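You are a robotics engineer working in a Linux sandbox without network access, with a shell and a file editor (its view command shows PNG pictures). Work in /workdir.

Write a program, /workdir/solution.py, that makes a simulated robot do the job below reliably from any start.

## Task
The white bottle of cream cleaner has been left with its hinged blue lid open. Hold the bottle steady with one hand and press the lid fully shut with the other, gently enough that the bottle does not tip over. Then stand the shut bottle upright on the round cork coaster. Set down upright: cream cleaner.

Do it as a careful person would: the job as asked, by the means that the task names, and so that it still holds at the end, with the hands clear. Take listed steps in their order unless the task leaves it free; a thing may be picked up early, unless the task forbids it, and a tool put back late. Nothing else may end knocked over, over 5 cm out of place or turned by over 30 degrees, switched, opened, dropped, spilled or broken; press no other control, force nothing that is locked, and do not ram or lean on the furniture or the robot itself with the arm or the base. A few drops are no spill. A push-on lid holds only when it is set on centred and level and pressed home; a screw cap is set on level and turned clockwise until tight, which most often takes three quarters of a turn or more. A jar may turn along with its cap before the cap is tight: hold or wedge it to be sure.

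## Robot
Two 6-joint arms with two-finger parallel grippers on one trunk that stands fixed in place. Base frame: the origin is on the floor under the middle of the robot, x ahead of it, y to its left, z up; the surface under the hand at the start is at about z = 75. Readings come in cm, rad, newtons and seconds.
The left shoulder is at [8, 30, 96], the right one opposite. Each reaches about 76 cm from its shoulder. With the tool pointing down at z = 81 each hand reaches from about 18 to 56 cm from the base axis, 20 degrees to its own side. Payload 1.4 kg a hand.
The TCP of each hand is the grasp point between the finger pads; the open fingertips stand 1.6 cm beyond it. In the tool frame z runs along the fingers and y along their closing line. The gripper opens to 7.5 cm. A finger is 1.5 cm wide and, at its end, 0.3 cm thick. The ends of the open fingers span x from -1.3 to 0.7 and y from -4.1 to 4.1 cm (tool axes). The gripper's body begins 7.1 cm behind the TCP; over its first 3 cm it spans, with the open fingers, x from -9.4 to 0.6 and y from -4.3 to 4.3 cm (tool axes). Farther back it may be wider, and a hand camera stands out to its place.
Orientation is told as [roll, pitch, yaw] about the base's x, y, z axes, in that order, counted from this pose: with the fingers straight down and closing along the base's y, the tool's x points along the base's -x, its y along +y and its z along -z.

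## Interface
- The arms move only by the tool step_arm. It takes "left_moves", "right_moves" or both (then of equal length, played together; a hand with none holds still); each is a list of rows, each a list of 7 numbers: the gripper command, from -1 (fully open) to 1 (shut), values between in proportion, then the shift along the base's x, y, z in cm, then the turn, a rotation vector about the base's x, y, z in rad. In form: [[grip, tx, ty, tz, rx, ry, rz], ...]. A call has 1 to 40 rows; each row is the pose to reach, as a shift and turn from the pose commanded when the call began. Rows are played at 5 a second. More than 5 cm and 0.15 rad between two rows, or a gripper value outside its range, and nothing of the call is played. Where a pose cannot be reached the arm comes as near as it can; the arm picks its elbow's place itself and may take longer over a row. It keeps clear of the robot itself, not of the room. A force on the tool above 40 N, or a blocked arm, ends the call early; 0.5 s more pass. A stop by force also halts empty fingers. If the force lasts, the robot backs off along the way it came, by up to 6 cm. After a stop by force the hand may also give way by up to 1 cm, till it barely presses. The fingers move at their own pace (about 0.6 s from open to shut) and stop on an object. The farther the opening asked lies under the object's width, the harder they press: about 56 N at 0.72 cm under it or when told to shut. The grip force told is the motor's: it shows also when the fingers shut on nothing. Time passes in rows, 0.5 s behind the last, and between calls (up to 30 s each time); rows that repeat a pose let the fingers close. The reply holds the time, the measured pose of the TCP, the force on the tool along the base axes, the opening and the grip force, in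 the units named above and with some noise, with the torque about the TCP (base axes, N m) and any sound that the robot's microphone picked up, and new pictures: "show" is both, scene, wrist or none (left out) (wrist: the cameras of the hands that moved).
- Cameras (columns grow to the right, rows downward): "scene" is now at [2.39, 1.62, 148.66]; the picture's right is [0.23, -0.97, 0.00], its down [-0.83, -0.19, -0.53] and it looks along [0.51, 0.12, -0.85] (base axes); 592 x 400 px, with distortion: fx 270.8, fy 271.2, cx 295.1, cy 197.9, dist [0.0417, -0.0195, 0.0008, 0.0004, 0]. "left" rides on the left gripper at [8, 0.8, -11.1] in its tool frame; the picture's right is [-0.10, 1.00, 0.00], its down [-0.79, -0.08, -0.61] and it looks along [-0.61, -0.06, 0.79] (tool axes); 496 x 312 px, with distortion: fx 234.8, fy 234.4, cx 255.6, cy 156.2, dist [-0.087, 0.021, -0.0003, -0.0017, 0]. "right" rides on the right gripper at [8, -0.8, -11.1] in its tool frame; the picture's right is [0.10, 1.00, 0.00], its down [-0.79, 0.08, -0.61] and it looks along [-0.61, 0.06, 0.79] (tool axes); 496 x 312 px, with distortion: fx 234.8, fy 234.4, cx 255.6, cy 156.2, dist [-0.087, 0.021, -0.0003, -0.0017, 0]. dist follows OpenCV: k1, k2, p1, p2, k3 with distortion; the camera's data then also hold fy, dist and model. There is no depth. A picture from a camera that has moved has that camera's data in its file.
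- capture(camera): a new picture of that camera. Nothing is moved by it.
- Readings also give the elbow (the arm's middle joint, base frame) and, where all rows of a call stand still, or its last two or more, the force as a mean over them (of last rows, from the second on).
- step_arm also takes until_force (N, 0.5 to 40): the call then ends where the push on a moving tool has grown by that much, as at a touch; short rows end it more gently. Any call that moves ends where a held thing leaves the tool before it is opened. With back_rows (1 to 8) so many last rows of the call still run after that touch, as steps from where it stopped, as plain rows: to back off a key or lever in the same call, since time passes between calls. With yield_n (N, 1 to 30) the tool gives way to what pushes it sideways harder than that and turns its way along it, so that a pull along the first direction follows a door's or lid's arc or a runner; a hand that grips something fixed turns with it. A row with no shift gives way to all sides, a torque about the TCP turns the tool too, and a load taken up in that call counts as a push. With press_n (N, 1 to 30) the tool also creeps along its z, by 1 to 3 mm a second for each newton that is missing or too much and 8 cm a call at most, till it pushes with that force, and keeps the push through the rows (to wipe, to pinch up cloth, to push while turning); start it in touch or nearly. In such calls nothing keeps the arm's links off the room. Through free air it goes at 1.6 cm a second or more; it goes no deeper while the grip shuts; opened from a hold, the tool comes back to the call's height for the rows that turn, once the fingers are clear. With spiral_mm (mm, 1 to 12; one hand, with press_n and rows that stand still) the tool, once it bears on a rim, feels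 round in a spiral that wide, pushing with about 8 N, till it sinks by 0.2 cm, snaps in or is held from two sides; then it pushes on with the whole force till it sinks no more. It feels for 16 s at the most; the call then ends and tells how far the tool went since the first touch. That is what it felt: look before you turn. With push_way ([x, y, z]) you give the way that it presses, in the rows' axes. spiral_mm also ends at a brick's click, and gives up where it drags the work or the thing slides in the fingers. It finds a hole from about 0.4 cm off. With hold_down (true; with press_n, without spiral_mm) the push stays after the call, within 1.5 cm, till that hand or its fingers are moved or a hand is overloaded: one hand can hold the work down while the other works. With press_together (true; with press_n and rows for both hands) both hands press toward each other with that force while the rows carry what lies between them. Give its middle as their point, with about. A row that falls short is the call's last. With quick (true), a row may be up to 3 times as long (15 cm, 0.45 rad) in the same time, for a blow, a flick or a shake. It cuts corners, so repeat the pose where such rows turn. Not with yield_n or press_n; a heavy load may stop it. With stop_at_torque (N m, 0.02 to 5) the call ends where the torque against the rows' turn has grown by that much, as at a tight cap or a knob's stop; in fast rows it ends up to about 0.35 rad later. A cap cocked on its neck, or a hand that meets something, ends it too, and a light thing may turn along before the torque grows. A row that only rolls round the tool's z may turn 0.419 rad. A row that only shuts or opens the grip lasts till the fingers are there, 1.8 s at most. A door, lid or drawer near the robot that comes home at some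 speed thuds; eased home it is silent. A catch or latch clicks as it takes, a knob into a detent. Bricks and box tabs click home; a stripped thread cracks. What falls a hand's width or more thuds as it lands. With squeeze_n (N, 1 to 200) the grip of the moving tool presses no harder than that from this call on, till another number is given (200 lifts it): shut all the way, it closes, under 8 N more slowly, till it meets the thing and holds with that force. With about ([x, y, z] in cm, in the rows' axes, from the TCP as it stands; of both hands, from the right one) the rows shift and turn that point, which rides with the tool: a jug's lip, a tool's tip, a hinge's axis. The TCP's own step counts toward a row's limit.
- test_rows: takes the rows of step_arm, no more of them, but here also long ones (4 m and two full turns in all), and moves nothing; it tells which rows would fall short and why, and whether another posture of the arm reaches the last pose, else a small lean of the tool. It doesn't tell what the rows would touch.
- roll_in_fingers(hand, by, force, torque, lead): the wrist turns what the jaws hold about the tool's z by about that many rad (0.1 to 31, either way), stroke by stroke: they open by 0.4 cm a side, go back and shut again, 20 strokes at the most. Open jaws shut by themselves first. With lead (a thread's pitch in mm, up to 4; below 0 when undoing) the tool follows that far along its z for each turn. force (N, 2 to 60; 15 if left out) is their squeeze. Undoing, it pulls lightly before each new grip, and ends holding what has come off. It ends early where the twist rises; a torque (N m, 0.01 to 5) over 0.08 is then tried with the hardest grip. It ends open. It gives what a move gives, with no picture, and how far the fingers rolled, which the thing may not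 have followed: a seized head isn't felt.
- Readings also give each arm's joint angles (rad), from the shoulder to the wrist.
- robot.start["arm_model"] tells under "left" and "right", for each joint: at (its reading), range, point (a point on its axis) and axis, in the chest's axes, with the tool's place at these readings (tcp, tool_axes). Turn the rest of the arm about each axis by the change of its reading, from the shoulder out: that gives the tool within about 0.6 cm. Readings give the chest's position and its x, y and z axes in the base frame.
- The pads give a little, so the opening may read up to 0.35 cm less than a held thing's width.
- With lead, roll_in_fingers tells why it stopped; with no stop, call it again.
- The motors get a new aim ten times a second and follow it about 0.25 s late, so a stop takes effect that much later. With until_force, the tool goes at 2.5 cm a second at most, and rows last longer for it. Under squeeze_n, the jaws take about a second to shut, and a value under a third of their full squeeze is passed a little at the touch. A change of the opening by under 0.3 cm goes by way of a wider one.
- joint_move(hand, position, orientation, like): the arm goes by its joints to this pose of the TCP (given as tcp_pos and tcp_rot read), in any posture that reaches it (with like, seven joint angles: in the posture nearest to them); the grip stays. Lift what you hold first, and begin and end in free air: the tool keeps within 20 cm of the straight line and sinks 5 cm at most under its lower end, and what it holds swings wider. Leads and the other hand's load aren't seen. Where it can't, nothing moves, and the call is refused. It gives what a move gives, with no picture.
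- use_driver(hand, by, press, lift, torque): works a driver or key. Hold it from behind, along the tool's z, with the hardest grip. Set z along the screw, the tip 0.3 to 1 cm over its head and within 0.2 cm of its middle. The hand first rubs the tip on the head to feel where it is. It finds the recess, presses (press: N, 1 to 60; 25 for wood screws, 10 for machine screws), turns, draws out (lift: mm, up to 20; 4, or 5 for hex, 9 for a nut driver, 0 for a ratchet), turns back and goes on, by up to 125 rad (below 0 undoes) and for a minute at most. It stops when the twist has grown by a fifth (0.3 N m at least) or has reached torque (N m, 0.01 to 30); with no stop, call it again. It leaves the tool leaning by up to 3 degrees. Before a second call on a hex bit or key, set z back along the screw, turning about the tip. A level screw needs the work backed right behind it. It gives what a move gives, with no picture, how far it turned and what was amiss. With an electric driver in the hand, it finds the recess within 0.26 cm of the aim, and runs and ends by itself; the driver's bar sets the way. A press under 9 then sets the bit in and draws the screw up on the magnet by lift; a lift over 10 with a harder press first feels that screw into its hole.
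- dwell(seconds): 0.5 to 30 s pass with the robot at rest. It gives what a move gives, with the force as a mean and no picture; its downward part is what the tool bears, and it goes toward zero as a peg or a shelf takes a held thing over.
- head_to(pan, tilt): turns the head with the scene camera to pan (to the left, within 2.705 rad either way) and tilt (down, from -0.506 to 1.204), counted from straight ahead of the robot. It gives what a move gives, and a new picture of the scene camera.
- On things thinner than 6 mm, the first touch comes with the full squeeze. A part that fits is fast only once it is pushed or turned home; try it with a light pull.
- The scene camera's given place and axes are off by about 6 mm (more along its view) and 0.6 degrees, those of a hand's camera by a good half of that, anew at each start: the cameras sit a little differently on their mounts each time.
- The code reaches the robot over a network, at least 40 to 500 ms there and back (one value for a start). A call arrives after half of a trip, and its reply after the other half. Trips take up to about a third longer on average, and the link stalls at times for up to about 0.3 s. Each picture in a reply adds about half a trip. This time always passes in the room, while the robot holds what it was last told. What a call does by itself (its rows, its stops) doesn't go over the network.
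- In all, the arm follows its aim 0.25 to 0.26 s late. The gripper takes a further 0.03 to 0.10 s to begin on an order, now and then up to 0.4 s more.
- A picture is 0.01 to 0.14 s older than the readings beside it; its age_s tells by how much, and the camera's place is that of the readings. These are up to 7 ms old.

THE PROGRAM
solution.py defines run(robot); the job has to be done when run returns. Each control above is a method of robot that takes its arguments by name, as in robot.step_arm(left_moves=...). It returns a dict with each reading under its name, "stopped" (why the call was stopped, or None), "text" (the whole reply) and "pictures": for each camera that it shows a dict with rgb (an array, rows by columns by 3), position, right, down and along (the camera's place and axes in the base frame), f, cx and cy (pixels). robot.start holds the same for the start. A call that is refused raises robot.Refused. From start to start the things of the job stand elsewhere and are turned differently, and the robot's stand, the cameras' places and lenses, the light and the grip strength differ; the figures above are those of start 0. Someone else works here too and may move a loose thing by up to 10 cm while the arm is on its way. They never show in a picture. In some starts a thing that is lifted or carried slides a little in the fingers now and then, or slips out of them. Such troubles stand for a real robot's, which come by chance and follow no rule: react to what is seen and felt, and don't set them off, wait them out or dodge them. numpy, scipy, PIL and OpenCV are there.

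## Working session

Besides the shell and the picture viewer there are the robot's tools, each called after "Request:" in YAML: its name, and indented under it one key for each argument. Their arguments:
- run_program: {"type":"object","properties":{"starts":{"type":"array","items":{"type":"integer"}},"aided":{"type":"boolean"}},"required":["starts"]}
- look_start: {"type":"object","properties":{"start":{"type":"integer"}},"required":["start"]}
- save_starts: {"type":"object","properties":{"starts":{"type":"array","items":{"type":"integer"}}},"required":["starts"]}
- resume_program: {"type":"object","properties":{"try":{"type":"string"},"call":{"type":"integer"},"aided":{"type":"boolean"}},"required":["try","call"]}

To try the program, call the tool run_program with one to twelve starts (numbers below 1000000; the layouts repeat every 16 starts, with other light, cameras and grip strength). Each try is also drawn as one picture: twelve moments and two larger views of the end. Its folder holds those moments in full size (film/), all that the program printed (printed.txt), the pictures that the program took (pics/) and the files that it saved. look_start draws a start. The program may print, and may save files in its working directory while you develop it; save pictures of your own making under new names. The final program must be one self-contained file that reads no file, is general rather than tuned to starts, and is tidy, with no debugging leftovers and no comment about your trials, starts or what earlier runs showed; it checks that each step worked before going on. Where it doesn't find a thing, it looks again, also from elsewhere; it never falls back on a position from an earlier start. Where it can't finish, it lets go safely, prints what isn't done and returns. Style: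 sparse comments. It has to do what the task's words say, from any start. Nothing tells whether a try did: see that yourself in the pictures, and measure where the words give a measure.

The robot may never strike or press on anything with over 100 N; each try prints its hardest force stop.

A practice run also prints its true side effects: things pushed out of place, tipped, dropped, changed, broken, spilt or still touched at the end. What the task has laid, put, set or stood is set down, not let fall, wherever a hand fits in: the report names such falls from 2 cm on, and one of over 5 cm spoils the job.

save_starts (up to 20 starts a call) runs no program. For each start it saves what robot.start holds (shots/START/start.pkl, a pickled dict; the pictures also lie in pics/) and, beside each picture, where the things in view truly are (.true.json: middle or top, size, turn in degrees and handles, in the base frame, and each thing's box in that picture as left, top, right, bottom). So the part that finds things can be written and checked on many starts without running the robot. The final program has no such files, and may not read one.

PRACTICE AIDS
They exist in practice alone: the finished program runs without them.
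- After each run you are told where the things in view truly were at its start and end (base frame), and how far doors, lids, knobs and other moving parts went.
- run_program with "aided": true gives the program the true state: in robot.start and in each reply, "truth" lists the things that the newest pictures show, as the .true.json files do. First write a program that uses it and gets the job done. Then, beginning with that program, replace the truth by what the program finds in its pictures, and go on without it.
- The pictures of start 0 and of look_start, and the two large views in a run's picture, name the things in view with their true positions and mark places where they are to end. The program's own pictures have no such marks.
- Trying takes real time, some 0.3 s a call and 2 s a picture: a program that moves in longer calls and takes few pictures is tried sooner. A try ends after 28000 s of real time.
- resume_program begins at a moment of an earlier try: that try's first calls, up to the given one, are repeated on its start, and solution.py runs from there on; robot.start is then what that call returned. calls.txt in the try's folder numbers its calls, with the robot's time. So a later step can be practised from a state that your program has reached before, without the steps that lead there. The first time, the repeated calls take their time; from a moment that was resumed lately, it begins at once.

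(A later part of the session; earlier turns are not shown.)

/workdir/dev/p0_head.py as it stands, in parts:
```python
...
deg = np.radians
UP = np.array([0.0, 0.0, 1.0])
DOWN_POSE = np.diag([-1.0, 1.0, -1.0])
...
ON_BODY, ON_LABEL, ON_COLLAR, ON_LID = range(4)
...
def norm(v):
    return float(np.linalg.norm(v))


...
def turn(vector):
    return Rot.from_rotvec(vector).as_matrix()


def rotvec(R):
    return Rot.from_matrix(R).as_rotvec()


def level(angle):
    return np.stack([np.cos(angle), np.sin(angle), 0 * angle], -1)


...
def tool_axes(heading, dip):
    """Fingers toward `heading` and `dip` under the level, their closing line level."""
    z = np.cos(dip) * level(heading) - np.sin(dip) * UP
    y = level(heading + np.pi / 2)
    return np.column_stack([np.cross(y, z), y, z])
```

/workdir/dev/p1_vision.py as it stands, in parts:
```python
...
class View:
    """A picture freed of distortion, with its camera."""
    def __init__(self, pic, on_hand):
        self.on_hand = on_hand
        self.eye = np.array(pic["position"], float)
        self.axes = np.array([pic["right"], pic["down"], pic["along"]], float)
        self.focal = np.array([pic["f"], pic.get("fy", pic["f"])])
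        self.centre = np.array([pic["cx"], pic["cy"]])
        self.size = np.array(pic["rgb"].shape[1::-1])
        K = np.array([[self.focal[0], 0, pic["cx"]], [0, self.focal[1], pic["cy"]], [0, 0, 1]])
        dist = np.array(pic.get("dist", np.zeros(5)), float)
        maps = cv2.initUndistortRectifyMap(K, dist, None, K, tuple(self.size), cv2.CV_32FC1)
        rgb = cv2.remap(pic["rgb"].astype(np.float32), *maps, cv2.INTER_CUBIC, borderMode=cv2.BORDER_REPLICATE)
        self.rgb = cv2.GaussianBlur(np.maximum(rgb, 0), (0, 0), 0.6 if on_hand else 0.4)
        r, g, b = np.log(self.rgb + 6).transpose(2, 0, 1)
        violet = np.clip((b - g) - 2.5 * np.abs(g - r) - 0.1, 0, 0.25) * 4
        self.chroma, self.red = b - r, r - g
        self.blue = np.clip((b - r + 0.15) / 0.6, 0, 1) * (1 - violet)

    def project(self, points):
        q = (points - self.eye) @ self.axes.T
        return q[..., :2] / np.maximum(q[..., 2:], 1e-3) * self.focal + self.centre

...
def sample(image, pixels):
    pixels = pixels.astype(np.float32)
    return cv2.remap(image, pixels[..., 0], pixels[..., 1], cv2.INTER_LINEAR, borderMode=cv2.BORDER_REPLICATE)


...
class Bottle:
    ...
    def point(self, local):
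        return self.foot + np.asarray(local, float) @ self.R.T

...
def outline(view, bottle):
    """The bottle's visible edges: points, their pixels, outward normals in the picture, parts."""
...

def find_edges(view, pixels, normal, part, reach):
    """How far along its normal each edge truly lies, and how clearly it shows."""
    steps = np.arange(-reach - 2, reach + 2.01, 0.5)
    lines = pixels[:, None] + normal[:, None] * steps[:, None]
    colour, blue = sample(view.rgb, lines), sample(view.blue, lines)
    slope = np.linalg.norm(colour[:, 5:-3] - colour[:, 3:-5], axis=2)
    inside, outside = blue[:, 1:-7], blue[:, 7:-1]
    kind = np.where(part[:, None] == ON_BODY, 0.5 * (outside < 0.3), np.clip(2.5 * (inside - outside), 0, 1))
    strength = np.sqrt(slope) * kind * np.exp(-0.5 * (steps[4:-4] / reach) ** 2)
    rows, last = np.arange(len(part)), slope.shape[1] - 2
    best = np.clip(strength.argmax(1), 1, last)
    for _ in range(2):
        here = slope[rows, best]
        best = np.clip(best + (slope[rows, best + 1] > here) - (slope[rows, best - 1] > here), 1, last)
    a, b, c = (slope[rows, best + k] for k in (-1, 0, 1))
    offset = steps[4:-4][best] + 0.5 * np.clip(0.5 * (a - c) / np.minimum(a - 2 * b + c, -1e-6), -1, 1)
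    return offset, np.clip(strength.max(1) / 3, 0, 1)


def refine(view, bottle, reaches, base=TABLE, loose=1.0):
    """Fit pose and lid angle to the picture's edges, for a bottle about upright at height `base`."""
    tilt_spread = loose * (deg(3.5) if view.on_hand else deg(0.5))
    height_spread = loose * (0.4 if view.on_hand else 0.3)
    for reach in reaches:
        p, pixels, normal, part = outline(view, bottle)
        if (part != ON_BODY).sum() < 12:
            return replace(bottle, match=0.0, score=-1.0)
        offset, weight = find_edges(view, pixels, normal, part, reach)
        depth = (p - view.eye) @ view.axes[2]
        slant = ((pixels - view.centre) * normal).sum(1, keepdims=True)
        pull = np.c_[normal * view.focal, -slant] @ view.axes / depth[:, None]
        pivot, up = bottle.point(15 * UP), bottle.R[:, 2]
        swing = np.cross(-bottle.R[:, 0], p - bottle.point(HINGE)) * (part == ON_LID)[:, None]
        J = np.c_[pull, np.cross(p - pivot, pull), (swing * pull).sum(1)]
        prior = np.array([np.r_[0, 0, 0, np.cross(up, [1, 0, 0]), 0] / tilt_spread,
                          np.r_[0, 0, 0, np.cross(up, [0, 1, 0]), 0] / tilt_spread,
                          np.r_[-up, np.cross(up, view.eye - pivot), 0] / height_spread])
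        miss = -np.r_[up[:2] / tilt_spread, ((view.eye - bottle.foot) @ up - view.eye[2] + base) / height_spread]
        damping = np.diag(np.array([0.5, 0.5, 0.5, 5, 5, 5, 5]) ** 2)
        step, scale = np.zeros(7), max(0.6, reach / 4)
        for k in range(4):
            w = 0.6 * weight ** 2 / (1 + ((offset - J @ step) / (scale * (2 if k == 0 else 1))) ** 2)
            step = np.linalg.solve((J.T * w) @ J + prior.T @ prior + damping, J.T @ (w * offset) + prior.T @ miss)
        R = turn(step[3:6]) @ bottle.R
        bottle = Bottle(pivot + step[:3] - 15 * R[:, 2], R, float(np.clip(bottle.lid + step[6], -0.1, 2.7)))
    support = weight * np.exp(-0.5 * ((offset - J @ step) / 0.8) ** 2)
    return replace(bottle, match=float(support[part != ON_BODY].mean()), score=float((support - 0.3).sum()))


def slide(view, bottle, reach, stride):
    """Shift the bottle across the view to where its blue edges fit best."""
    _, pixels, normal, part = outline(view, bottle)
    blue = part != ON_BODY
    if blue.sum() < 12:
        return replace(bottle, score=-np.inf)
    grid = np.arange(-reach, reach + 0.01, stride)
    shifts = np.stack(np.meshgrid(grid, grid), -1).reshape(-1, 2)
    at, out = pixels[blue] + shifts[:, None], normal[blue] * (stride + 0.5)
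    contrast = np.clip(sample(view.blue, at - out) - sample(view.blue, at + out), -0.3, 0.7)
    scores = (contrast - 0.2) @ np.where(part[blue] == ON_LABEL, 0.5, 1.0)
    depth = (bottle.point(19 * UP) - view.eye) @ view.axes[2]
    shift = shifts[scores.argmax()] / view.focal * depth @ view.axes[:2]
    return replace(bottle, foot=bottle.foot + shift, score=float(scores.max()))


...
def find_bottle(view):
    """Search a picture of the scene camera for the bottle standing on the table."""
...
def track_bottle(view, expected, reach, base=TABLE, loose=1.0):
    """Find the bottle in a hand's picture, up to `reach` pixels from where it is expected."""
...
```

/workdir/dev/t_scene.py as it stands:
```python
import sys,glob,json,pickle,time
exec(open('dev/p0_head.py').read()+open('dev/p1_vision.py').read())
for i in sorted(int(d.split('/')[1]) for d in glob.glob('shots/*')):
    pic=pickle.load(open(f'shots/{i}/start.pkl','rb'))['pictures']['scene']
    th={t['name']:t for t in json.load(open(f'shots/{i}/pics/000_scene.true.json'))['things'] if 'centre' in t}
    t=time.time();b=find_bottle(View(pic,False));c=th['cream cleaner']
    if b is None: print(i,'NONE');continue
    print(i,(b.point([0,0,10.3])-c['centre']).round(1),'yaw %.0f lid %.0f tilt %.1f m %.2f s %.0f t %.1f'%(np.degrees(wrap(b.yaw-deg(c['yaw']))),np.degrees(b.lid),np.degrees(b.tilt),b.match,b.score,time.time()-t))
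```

```bash
cd /workdir; python3 - <<'E'
s=open('dev/p1_vision.py').read()
s=s.replace("self.blue = np.clip((b - r + 0.15) / 0.6, 0, 1) * (1 - violet)","self.blue = np.clip((b - r + 0.35) / 0.8, 0, 1) * (1 - violet)")
s=s.replace("""    inside, outside = blue[:, 1:-7], blue[:, 7:-1]
    kind = np.where(part[:, None] == ON_BODY, 0.5 * (outside < 0.3), np.clip(2.5 * (inside - outside), 0, 1))
""","""    inside, outside = np.maximum(blue[:, 1:-7], blue[:, 3:-5]), blue[:, 7:-1]
    kind = np.where(part[:, None] == ON_BODY, 0.5 * (outside < 0.5), blue_step(inside, outside, part[:, None]))
""")
s=s.replace('''def find_edges(''','''def blue_step(inside, outside, part):
    """How well a change of colour suits a blue edge; the labels' thin lines show paler."""
    return np.clip((inside - outside - 0.03) * np.where(part == ON_LABEL, 6.0, 2.2), 0, 1)


def find_edges(''')
s=s.replace("""    at, out = pixels[blue] + shifts[:, None], normal[blue] * (stride + 0.5)
    contrast = np.clip(sample(view.blue, at - out) - sample(view.blue, at + out), -0.3, 0.7)
    scores = (contrast - 0.2) @ np.where(part[blue] == ON_LABEL, 0.5, 1.0)
""","""    at, out = pixels[blue] + shifts[:, None], normal[blue] * stride
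    contrast = blue_step(sample(view.blue, at - 0.9 * out), sample(view.blue, at + 1.4 * out), part[blue])
    scores = (contrast - 0.3) @ np.where(part[blue] == ON_LABEL, 0.6, 1.0)
""")
s=s.replace("/ 0.8) ** 2)\n    return","/ 1.0) ** 2)\n    return")
open('dev/p1_vision.py','w').write(s)
E
python3 dev/t_scene.py | cut -c1-70 | paste - -
```

```text
0 [-1.2 -0.9 -0.3] yaw 1 lid 78 tilt 0.4 m 0.67 s 77 t 0.8	1 [ 1.2 -0.7 -0.3] yaw 1 lid 79 tilt 0.3 m 0.72 s 76 t 0.4
2 [-0.3 -1.  -0.2] yaw -1 lid 81 tilt 0.3 m 0.79 s 91 t 0.8	3 [ 0.8  0.2 -0.2] yaw 0 lid 77 tilt 0.3 m 0.91 s 123 t 0.4
4 [-0.7  0.8 -0.1] yaw 1 lid -6 tilt 0.1 m 0.52 s 80 t 0.8	5 [-1.   0.1 -0.5] yaw -1 lid 78 tilt 0.4 m 0.66 s 99 t 0.4
6 [ 0.7  0.6 -0.3] yaw -0 lid 79 tilt 0.3 m 0.64 s 94 t 0.8	7 [ 0.3 -0.3 -0.1] yaw 0 lid 80 tilt 0.3 m 0.80 s 93 t 0.8
8 [-1.2 -0.7  0.2] yaw -1 lid -2 tilt 0.2 m 0.64 s 99 t 0.7	9 [-0.6  0.3 -0.4] yaw -3 lid 79 tilt 0.4 m 0.52 s 67 t 0.4
10 [ 1.2 -1.   0.5] yaw -1 lid 78 tilt 0.3 m 0.74 s 115 t 0.3	11 [-0.5  0.2 -0. ] yaw -2 lid 80 tilt 0.3 m 0.92 s 108 t 0.7
12 [ 0.9 -0.7 -0.4] yaw 1 lid 78 tilt 0.3 m 0.73 s 100 t 0.3	13 [ 0.9 -0.6 -0.1] yaw -1 lid 78 tilt 0.3 m 0.77 s 98 t 0.7
14 [-0.1 -0.9 -0.1] yaw -1 lid 80 tilt 0.1 m 0.72 s 83 t 0.3	15 [ 0.7 -0.3 -0.2] yaw -1 lid 80 tilt 0.1 m 0.94 s 98 t 0.6
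16 [ 0.8  0.6 -0.1] yaw -0 lid 80 tilt 0.2 m 0.69 s 83 t 1.0	17 [ 0.7 -1.8 -0.1] yaw 1 lid 80 tilt 0.2 m 0.88 s 85 t 0.4
18 [ 1.  -0.8  0.1] yaw -0 lid 80 tilt 0.2 m 0.81 s 93 t 0.9	19 [-0.7 -0.2 -0.3] yaw 1 lid 78 tilt 0.3 m 0.94 s 126 t 0.4
20 [0.7 0.4 0.1] yaw -1 lid -6 tilt 0.4 m 0.65 s 103 t 0.7	21 [ 1.   0.5 -0.8] yaw 1 lid 80 tilt 0.5 m 0.63 s 92 t 0.7
22 [ 0.   0.3 -0.1] yaw -0 lid 77 tilt 0.3 m 0.70 s 101 t 1.2	23 [ 0.4  0.9 -0.3] yaw 0 lid 78 tilt 0.6 m 0.79 s 92 t 1.2
24 [ 0.4 -0.8  0.3] yaw 1 lid -3 tilt 0.3 m 0.65 s 101 t 0.4	25 [ 1.3 -0.7 -0.2] yaw -1 lid 80 tilt 0.2 m 0.62 s 81 t 0.4
26 [-0.6  0.4  0.3] yaw -1 lid -6 tilt 0.3 m 0.65 s 103 t 0.4	27 [ 0.4 -1.4 -0.2] yaw -1 lid 80 tilt 0.3 m 0.95 s 106 t 0.8
28 [ 0.2  0.2 -0.4] yaw 1 lid 79 tilt 0.3 m 0.70 s 104 t 0.4	29 [ 0.6  1.  -0.5] yaw 0 lid 78 tilt 0.3 m 0.77 s 97 t 0.8
30 [-0.8  0.2 -0.3] yaw 0 lid 79 tilt 0.2 m 0.71 s 80 t 0.4	31 [ 0.3 -0.3 -0.3] yaw -0 lid 80 tilt 0.3 m 0.94 s 95 t 0.4
44 [-0.5  0.7 -0.4] yaw 0 lid 77 tilt 0.4 m 0.72 s 96 t 0.4	60 [ 0.2  0.2 -0.1] yaw 1 lid 76 tilt 0.3 m 0.74 s 100 t 0.3
76 [-0.6 -0.4 -0.4] yaw -1 lid 78 tilt 0.3 m 0.53 s 75 t 0.4	92 [ 0.8  1.  -0.2] yaw 1 lid 77 tilt 0.3 m 0.79 s 108 t 0.4
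```

```bash
cd /workdir; cat > dev/logwrap.py <<'E'


# ---- development only
import pickle as _pickle, time as _time
_LOG = []
class _Spy:
    def __init__(self, robot):
        self._robot, self.start, self.Refused = robot, robot.start, robot.Refused
        _LOG.append(("start", {}, robot.start))
    def __getattr__(self, name):
        f = getattr(self._robot, name)
        def call(**kw):
            r = f(**kw)
            _LOG.append((name, kw, r))
            return r
        return call
def dbg(*a):
    print("#%d" % (len(_LOG) - 1), *[np.round(x, 2) if isinstance(x, (np.ndarray, float)) else x for x in a])
_run = run
def run(robot):
    try:
        _run(_Spy(robot))
    finally:
        _pickle.dump(_LOG, open("log.pkl", "wb"))
E
cat > dev/exp2.py <<'E'
class Hand:
    def __init__(self, rig, side):
        self.rig, self.side, self.grip = rig, side, -1.0
    def read(self, name):
        return self.rig.state[f"{self.side}_{name}"]
    @property
    def pos(self):
        return np.array(self.read("tcp_pos"))
    @property
    def R(self):
        return Rot.from_euler("xyz", self.read("tcp_rot")).as_matrix() @ DOWN_POSE
    def follow(self, poses, stride=3.0, rest=0, **options):
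        p0, R0 = self.pos, self.R
        rows, (p, R) = [], (p0, R0)
        for q, S in poses:
            w = rotvec(S @ R.T)
            n = int(max(1, np.ceil(norm(q - p) / stride), np.ceil(norm(w) / 0.12)))
            rows += [[self.grip, *(p + (q - p) * k / n - p0), *rotvec(turn(w * k / n) @ R @ R0.T)] for k in range(1, n + 1)]
            p, R = q, S
        rows = np.array(rows + rows[-1:] * rest).tolist()
        self.rig.state = self.rig.robot.step_arm(**{self.side + "_moves": rows}, **options)
        return self.rig.state
    def go(self, p, R, fix=1, **k):
        for _ in range(1 + fix):
            r = self.follow([(p, R)], **k)
        dbg(self.side, "err", self.pos - p, np.degrees(rotvec(self.R @ R.T)), r["stopped"])
    def look(self):
        return View(self.rig.robot.capture(camera=self.side)["pictures"][self.side], True)

class Rig:
    def __init__(self, robot):
        self.robot, self.state = robot, robot.start

def show(b):
    return None if b is None else "foot %s yaw %.1f up %s lid %.1f m %.2f s %.0f" % (b.foot.round(2), np.degrees(b.yaw), np.degrees(b.R[:2, 2]).round(1), np.degrees(b.lid), b.match, b.score)

def truth(rig):
    t = {t["name"]: t for t in rig.robot.capture(camera="scene")["truth"] if "centre" in t}
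    b = t.get("cream cleaner", {})
    dbg("truth", b.get("centre"), b.get("yaw"), b.get("tilt"), t.get("cream cleaner flip lid", {}).get("now"))

def extra(r):
    return [l for l in r["text"].split("\n") if not l.startswith(("left_", "right_", "chest", "head", "time"))], [k for k in r if not k.startswith(("left_", "right_", "chest", "head", "time"))]

def run(robot):
    rig = Rig(robot)
    L, P = Hand(rig, "left"), Hand(rig, "right")
    b = find_bottle(View(robot.start["pictures"]["scene"], False)); b.lid = deg(80)
    dbg(show(b))
    s = 1 if np.cos(b.yaw + deg(45)) > 0 else -1
    grasp = lambda b, back: (b.point([-s * back, 0, 12]), b.R @ tool_axes(0 if s > 0 else np.pi, deg(15)))
    L.go(L.pos + 8 * UP, L.R, fix=0)
    seen = b
    for back, reach in ((13, 40), (7, 16), (0, 10)):
        L.go(*grasp(seen, back))
        seen = track_bottle(L.look(), seen, reach) or seen
        dbg(show(seen), "tcp in bottle", seen.R.T @ (L.pos - seen.foot))
    L.go(*grasp(seen, 0), fix=0)
    L.grip = 1.0
    r = L.follow([(L.pos, L.R)], rest=5, squeeze_n=20)
    dbg(L.read("gripper_width"), L.read("finger_force"), L.read("ft_force"), extra(r))
    seen = track_bottle(L.look(), seen, 6) or seen
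    dbg(show(seen), "tcp in bottle", seen.R.T @ (L.pos - seen.foot))
    truth(rig)
    head = deg(70)
    R = tool_axes(head, deg(45))
    P.go(P.pos + 10 * UP, P.R, fix=0)
    P.go(b.point([0, 0, 24]) - 8 * level(head), R)
    c = track_bottle(P.look(), b, 40)
    dbg(show(c))
    tip = lambda c, y, z: c.point([0, y, z]) - R @ [-0.3, 0, 1.6]
    P.grip = 1.0
    P.go(tip(c, 5.0, 26.5), R, fix=0, rest=3)
    P.go(tip(c, 5.0, 23.5), R)
    c = track_bottle(P.look(), c, 10) or c
    dbg(show(c))
    for y, z in [(3, 23.5), (2, 23.5), (1, 23.5), (0, 23.4), (-0.7, 23.2)]:
        P.go(tip(c, y, z), R, fix=0, stride=0.5)
        dbg(P.read("ft_force")); truth(rig)
    P.look()
    for k in range(14):
        r = P.follow([(P.pos - 0.4 * UP, P.R)], stride=0.2, rest=2)
        dbg("tip", c.R.T @ (P.pos + P.R @ [-0.3, 0, 1.6] - c.foot), P.read("ft_force"), L.read("ft_force"), r["stopped"], extra(r)[0]); truth(rig)
        if k % 2: P.look()
        if "click" in r["text"] or r["stopped"]: break
    dbg(extra(r))
    P.go(tip(c, 0, 25) - 4 * level(head), R)
    truth(rig)
    c = track_bottle(P.look(), replace(c, lid=0.0), 10)
    dbg(show(c))
E
cat dev/p0_head.py dev/p1_vision.py dev/exp2.py dev/logwrap.py > solution.py
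```

```text
(no output)
```

Request:
run_program:
  starts: [0]
  aided: true

```text
start 0: the program ran to its end; ended at 41 s after 47 calls; force stops 0; side effects: cream cleaner is still touched; picture: runs/004_start0/film.png
truly, at the start (base frame, cm): cream cleaner middle [46.9, 0.9, 85.3], turned 167.0 degrees; cream cleaner flip lid middle [46.4, -1.1, 97.7], turned to 80.0 degrees (shut 0.0, open 150.0); coaster top [42.9, 16.1, 75.6], turned 68.0 degrees; coaster middle [42.9, 16.1, 75.3], turned 68.0 degrees; mug middle [56.5, -30.0, 79.7], turned -125.0 degrees; sundries drawer middle [44.7, -35.2, 63.8], slid to 0.0 (shut 0.0, open 31.0); cutlery drawer middle [44.7, 23.5, 63.8], slid to 0.0 (shut 0.0, open 31.0); tea bag middle [57.5, -46.5, 76.1]; saucer middle [57.5, -46.5, 76.0], turned -90.0 degrees; sugar bowl lid middle [57.0, -63.5, 82.6], turned -90.0 degrees; sugar bowl middle [57.0, -63.5, 78.2], turned -90.0 degrees; white tray middle [72.6, 47.9, 75.8], turned -87.0 degrees; face cloth middle [72.4, 49.3, 76.4], its own corners [[58.9, 44.6, 77.3], [59.1, 53.7, 77.3], [85.3, 53.6, 77.0], [85.0, 44.4, 76.7]], 36% lying open; kettle lid middle [79.1, 19.7, 92.5], turned -13.0 degrees; kettle base middle [78.9, 19.8, 76.1], turned -13.0 degrees; steel kettle middle [81.6, 19.2, 85.2], turned -13.0 degrees
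truly, at the end (base frame, cm): cream cleaner middle [46.9, 1.0, 85.3], turned 167.0 degrees; cream cleaner flip lid middle [46.9, 1.0, 96.0], turned to -0.0 degrees (shut 0.0, open 150.0); coaster middle [42.9, 16.1, 75.3], turned 68.0 degrees; cutlery drawer middle [44.7, 23.5, 63.8], slid to 0.0 (shut 0.0, open 31.0); water bottle middle [77.4, -8.9, 85.4], turned 162.0 degrees; mug middle [56.5, -30.0, 79.7], turned -125.0 degrees; bottle cap middle [77.4, -8.9, 95.5], turned 162.0 degrees; kettle lid middle [79.1, 19.7, 92.5], turned -13.0 degrees; kettle base middle [78.9, 19.8, 76.1], turned -13.0 degrees; steel kettle middle [81.6, 19.2, 85.2], turned -13.0 degrees; sundries drawer middle [44.7, -35.2, 63.8], slid to 0.0 (shut 0.0, open 31.0)
truly, parts that move: cream cleaner flip lid turns from 0 (shut) to 150 (open) degrees: 80 at the start, -0 to 80 on the way, -0 at the end; sundries drawer slides from 0 (shut) to 310 (open) mm: 0 at the start, 0 to 0 on the way, 0 at the end; cutlery drawer slides from 0 (shut) to 310 (open) mm: 0 at the start, 0 to 0 on the way, 0 at the end; kettle switch turns from 0 (shut) to 14 (open) degrees: 0 at the start, 0 to 0 on the way, 0 at the end
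 left err [ 0.13  0.15 -0.34] [ 0.31  0.27 -0.03] None
#12 4.53 17.0 [1.0, 1.2, 0.3] (["left joints allow a turn about the tool's z of: [2.269, -1.92]"], ['stopped', 'text', "left joints allow a turn about the tool's z of", 'truth', 'pictures'])
#13 foot [46.32  0.46 76.47] yaw 165.6 up [-2.4  2.2] lid 79.2 m 0.65 s 30 tcp in bottle [-0.25  0.09 11.6 ]
#14 truth [46.9, 1.0, 85.3] 167.0 0 80.0
#15 right err [-0.02  0.08 -0.61] [-0.01  0.69  0.  ] None
#17 right err [-0.15  0.13  0.28] [ 0.3  -0.11  0.42] None
#18 foot [47.06  1.54 75.68] yaw 166.4 up [-0.1 -0.7] lid 67.1 m 0.78 s 59
#19 right err [ 0.08 -0.11 -0.12] [ 0.2  -0.58  0.56] None
#21 right err [-0.02 -0.01 -0.36] [-0.25  0.39 -0.22] None
#22 foot [46.99  1.65 75.69] yaw 166.1 up [-0.2 -0.7] lid 57.1 m 0.64 s 37
#23 right err [-0.23  0.03 -0.1 ] [ 0.03 -0.01  0.42] None
#23 [-2.3, -1.7, 0.2]
#24 truth [46.9, 1.0, 85.3] 167.0 0 80.0
#25 right err [ 0.1   0.09 -0.04] [ 0.27 -0.19  0.05] None
#25 [-5.1, -3.6, -2.6]
#26 truth [46.9, 1.0, 85.3] 167.0 0 69.6
#27 right err [ 0.07 -0.06 -0.02] [-0.13 -0.12 -0.26] None
#27 [-4.9, -3.2, -2.7]
#28 truth [46.9, 1.0, 85.3] 167.0 0 56.5
#29 right err [ 0.11 -0.02  0.13] [ 0.17 -0.15  0.05] None
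#29 [-3.7, -2.5, -2.0]
#30 truth [46.9, 1.0, 85.3] 167.0 0 44.0
#31 right err [-0.15 -0.23  0.01] [-0.03  0.14 -0.09] None
#31 [-4.8, -3.2, -1.3]
#32 truth [46.9, 1.0, 85.3] 167.0 0 33.0
#34 tip [-0.03 -0.62 23.29] [-0.1, -0.3, 1.2] [0.1, -0.6, 0.5] None ["right joints allow a turn about the tool's z of: [2.618, -1.571]"]
#35 truth [46.9, 1.0, 85.3] 167.0 0 31.7
#36 tip [-0.06 -0.72 22.98] [0.4, -0.7, 1.6] [0.4, 0.4, 0.8] None ["right joints allow a turn about the tool's z of: [2.618, -1.571]"]
#37 truth [46.9, 1.0, 85.3] 167.0 0 24.9
#39 tip [-0.04 -0.78 22.41] [0.6, 0.8, 2.0] [0.3, 0.0, 0.6] None ["right joints allow a turn about the tool's z of: [2.618, -1.571]"]
#40 truth [46.9, 1.0, 85.3] 167.0 0 11.0
#41 tip [ 2.000e-02 -7.800e-01  2.201e+01] [0.5, -1.2, 2.1] [0.1, 1.1, -1.6] None ["right joints allow a turn about the tool's z of: [2.618, -1.571]", 'heard: click']
#42 truth [46.9, 1.0, 85.3] 167.0 0 -0.0
#43 (["right joints allow a turn about the tool's z of: [2.618, -1.571]", 'heard: click'], ['stopped', 'text', "right joints allow a turn about the tool's z of", 'heard', 'truth', 'pictures'])
#45 right err [-0.13 -0.01 -0.24] [-0.44  0.38  0.1 ] None
#46 truth [46.9, 1.0, 85.3] 167.0 0 -0.0
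#47 foot [47.63  2.05 75.48] yaw 151.4 up [-1.4 -0.9] lid 1.7 m 0.87 s 31
```

```bash
cd /workdir; head -12 runs/004_start0/printed.txt | cut -c1-200; cat > dev/lib.py <<'E'
import sys,glob,json,pickle,time
from PIL import Image,ImageDraw
exec(open('/workdir/dev/p0_head.py').read()+open('/workdir/dev/p1_vision.py').read())
def overlay(view,b,scale=3,half=(70,100),gain=1.4,text='',centre=None):
    im=cv2.resize(np.clip(view.rgb*gain,0,255).astype('u1'),None,fx=scale,fy=scale,interpolation=cv2.INTER_CUBIC)
    c=view.size/2
    if b is not None:
        p,u,n,k=outline(view,b)
        for q,kk in zip(u,k): cv2.circle(im,tuple(int(round((x+.5)*scale-.5)) for x in q),1,((255,0,0),(0,255,0),(255,255,0),(255,0,255))[kk],-1)
        c=view.project(b.point([0,0,17 if view.on_hand else 12]))
        if view.on_hand: c[1]=np.clip(c[1],half[1],view.size[1]-half[1])
    if centre is not None: c=np.array(centre)
    im=Image.fromarray(im).crop(tuple((np.r_[c-half,c+half]*scale).astype(int)))
    if view.on_hand: im=im.rotate(180)
    ImageDraw.Draw(im).text((2,2),text,fill=(255,255,0))
    return im
def tile(ims,cols,out='/workdir/pics/s.png'):
    w=max(i.width for i in ims);h=max(i.height for i in ims)
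    W=Image.new('RGB',(cols*w,-(-len(ims)//cols)*h))
    for j,i in enumerate(ims):W.paste(i,(j%cols*w,j//cols*h))
    W.save(out)
def show(b):
    return None if b is None else "foot %s yaw %.1f up %s lid %.1f m %.2f s %.0f" % (b.foot.round(2), np.degrees(b.yaw), np.degrees(b.R[:2, 2]).round(1), np.degrees(b.lid), b.match, b.score)
E
cat > dev/t1.py <<'E'
exec(open('dev/lib.py').read())
L=pickle.load(open('runs/004_start0/log.pkl','rb'));ims=[]
lid=80;prev={}
for i,(n,kw,r) in enumerate(L):
    if n=='capture':
        for t in r['truth']:
            if 'flip' in t['name']: lid=t['now']
        c=kw['camera']
        if c=='scene':continue
        v=View(r['pictures'][c],True);e=prev.get(c,Bottle(np.array([46.9,.9,75.5]),turn(deg(167)*UP),0))
        b=track_bottle(v,replace(e,lid=deg(lid)),12 if c in prev else 40);prev[c]=b or e;print(i,c,lid,show(b))
        ims.append(overlay(v,b,2,(75,120),text=str(i)))
tile(ims,5)
E
python3 dev/t1.py
```

```text
#0 foot [ 4.567e+01 -6.000e-02  7.469e+01] yaw 168.0 up [0.2 0.3] lid 80.0 m 0.67 s 77
#1 left err [-0.27 -0.1  -0.52] [ 0.01  0.92 -0.11] None
#3 left err [-0.01 -0.01 -0.08] [ 0.31 -0.25 -0.02] None
#4 foot [46.09  0.14 76.06] yaw 165.8 up [-0.8  2. ] lid 79.5 m 0.78 s 86 tcp in bottle [13.09  1.06 10.85]
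#6 left err [ 0.06 -0.08  0.09] [-0.31 -0.19  0.14] None
#7 foot [46.26  0.45 76.07] yaw 165.6 up [-1.   1.8] lid 79.2 m 0.72 s 67 tcp in bottle [ 6.97  0.39 12.09]
#9 left err [-0.07 -0.   -0.18] [ 0.43  0.29 -0.36] None
#10 foot [46.23  0.75 76.29] yaw 167.9 up [-1.1  1.4] lid 79.2 m 0.62 s 37 tcp in bottle [-1.000e-02  2.100e-01  1.159e+01]
#11 left err [ 0.13  0.15 -0.34] [ 0.31  0.27 -0.03] None
#12 4.53 17.0 [1.0, 1.2, 0.3] (["left joints allow a turn about the tool's z of: [2.269, -1.92]"], ['stopped', 'text', "left joints allow a turn about the tool's z of", 'truth', 'pictures'])
#13 foot [46.32  0.46 76.47] yaw 165.6 up [-2.4  2.2] lid 79.2 m 0.65 s 30 tcp in bottle [-0.25  0.09 11.6 ]
#14 truth [46.9, 1.0, 85.3] 167.0 0 80.0
4 left 80.0 foot [46.09  0.14 76.06] yaw 165.8 up [-0.8  2. ] lid 79.5 m 0.78 s 87
7 left 80.0 foot [46.25  0.44 76.07] yaw 165.5 up [-1.   1.8] lid 79.1 m 0.72 s 67
10 left 80.0 foot [46.22  0.75 76.29] yaw 167.9 up [-1.   1.4] lid 80.0 m 0.62 s 37
13 left 80.0 foot [46.15  0.57 76.37] yaw 166.6 up [-1.4  1.9] lid 80.0 m 0.64 s 30
18 right 80.0 foot [47.05  1.54 75.72] yaw 166.7 up [-0.2 -0.9] lid 64.1 m 0.79 s 59
22 right 80.0 foot [47.03  1.62 75.62] yaw 165.6 up [-0.3 -0.2] lid 76.0 m 0.65 s 36
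33 right 33.0 foot [46.9   2.11 75.5 ] yaw 164.2 up [-0.4 -1. ] lid 32.7 m 0.86 s 32
38 right 24.8 foot [46.85  2.12 75.54] yaw 168.6 up [-0.3 -1.1] lid 24.2 m 0.85 s 31
43 right -0.0 foot [47.01  2.2  75.5 ] yaw 156.5 up [-0.7 -1.2] lid 1.2 m 0.88 s 29
47 right -0.0 foot [47.64  2.05 75.48] yaw 151.2 up [-1.4 -0.9] lid 1.7 m 0.87 s 32
```

View /workdir/pics/s.png

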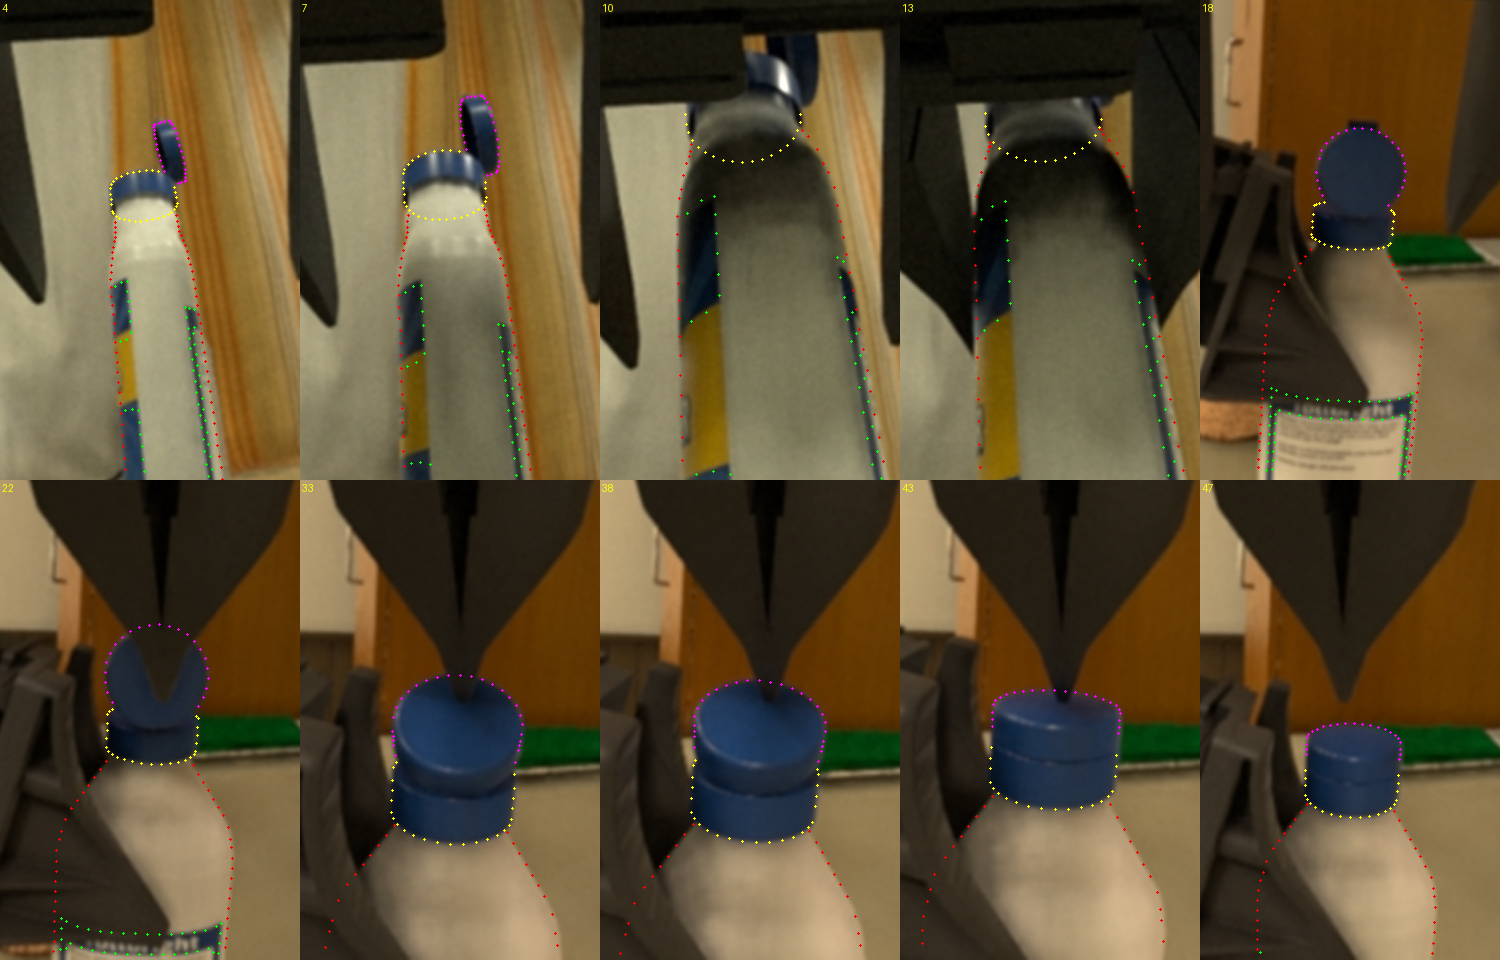

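View /workdir/runs/004_start0/film.png

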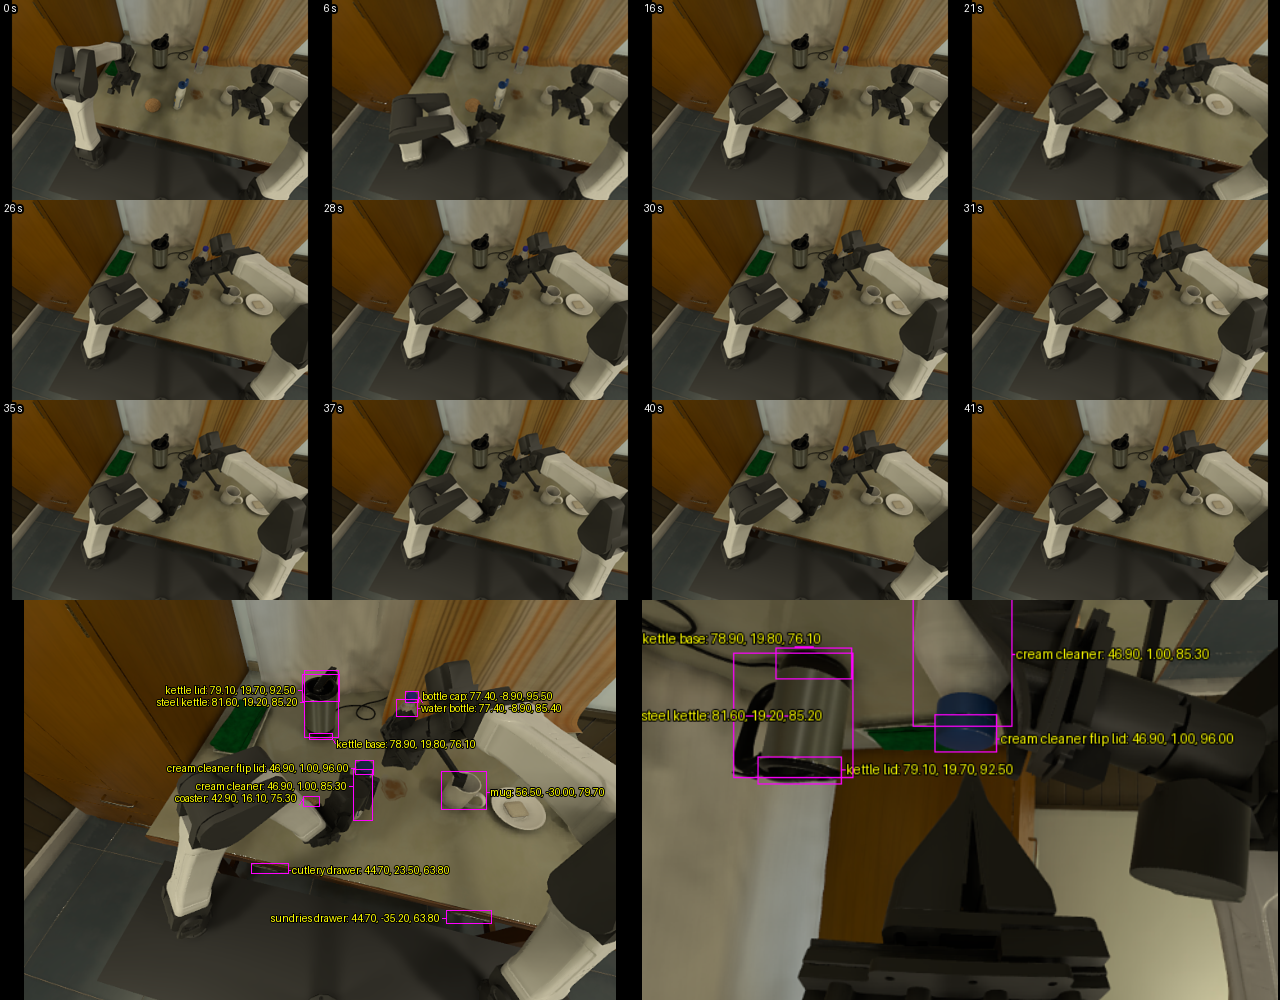

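```bash
cd /workdir; cat > dev/t2.py <<'E'
exec(open('dev/lib.py').read())
ims=[]
s=pickle.load(open('shots/7/start.pkl','rb'));v=View(s['pictures']['scene'],False)
im=np.clip(v.rgb*2.2,0,255).astype('u1').copy()
for z,col in((85,(255,0,0)),):
  for x in(0,10,20):
    for y in(-40,-20,0,20,40):
        u=v.project(np.array([x,y,z]));cv2.circle(im,tuple(int(a) for a in u),2,col,-1)
ims.append(Image.fromarray(im))
L=pickle.load(open('runs/002_start0/log.pkl','rb'))
v=View(L[2]['reply']['pictures']['left'],True);im=np.clip(v.rgb*2.2,0,255).astype('u1').copy()
for z,col in((85,(255,0,0)),(80,(0,255,0))):
  for x in(10,20):
    for y in(-40,-30,-20,-10):
        u=v.project(np.array([x,y,z]));cv2.circle(im,tuple(int(a) for a in u),2,col,-1)
ims.append(Image.fromarray(im).rotate(180))
for i in (0,12):
    s=pickle.load(open(f'shots/{i}/start.pkl','rb'));v=View(s['pictures']['scene'],False)
    g=np.stack(np.meshgrid(np.arange(37,-37,-.125),np.arange(80,30,-.125)),-1);P=np.dstack([g[...,1],g[...,0],0*g[...,0]+75.6])
    ims.append(Image.fromarray(np.clip(sample(v.rgb,v.project(P))*1.5,0,255).astype('u1')))
tile(ims,2)
E
python3 dev/t2.py
```

```text
(no output)
```

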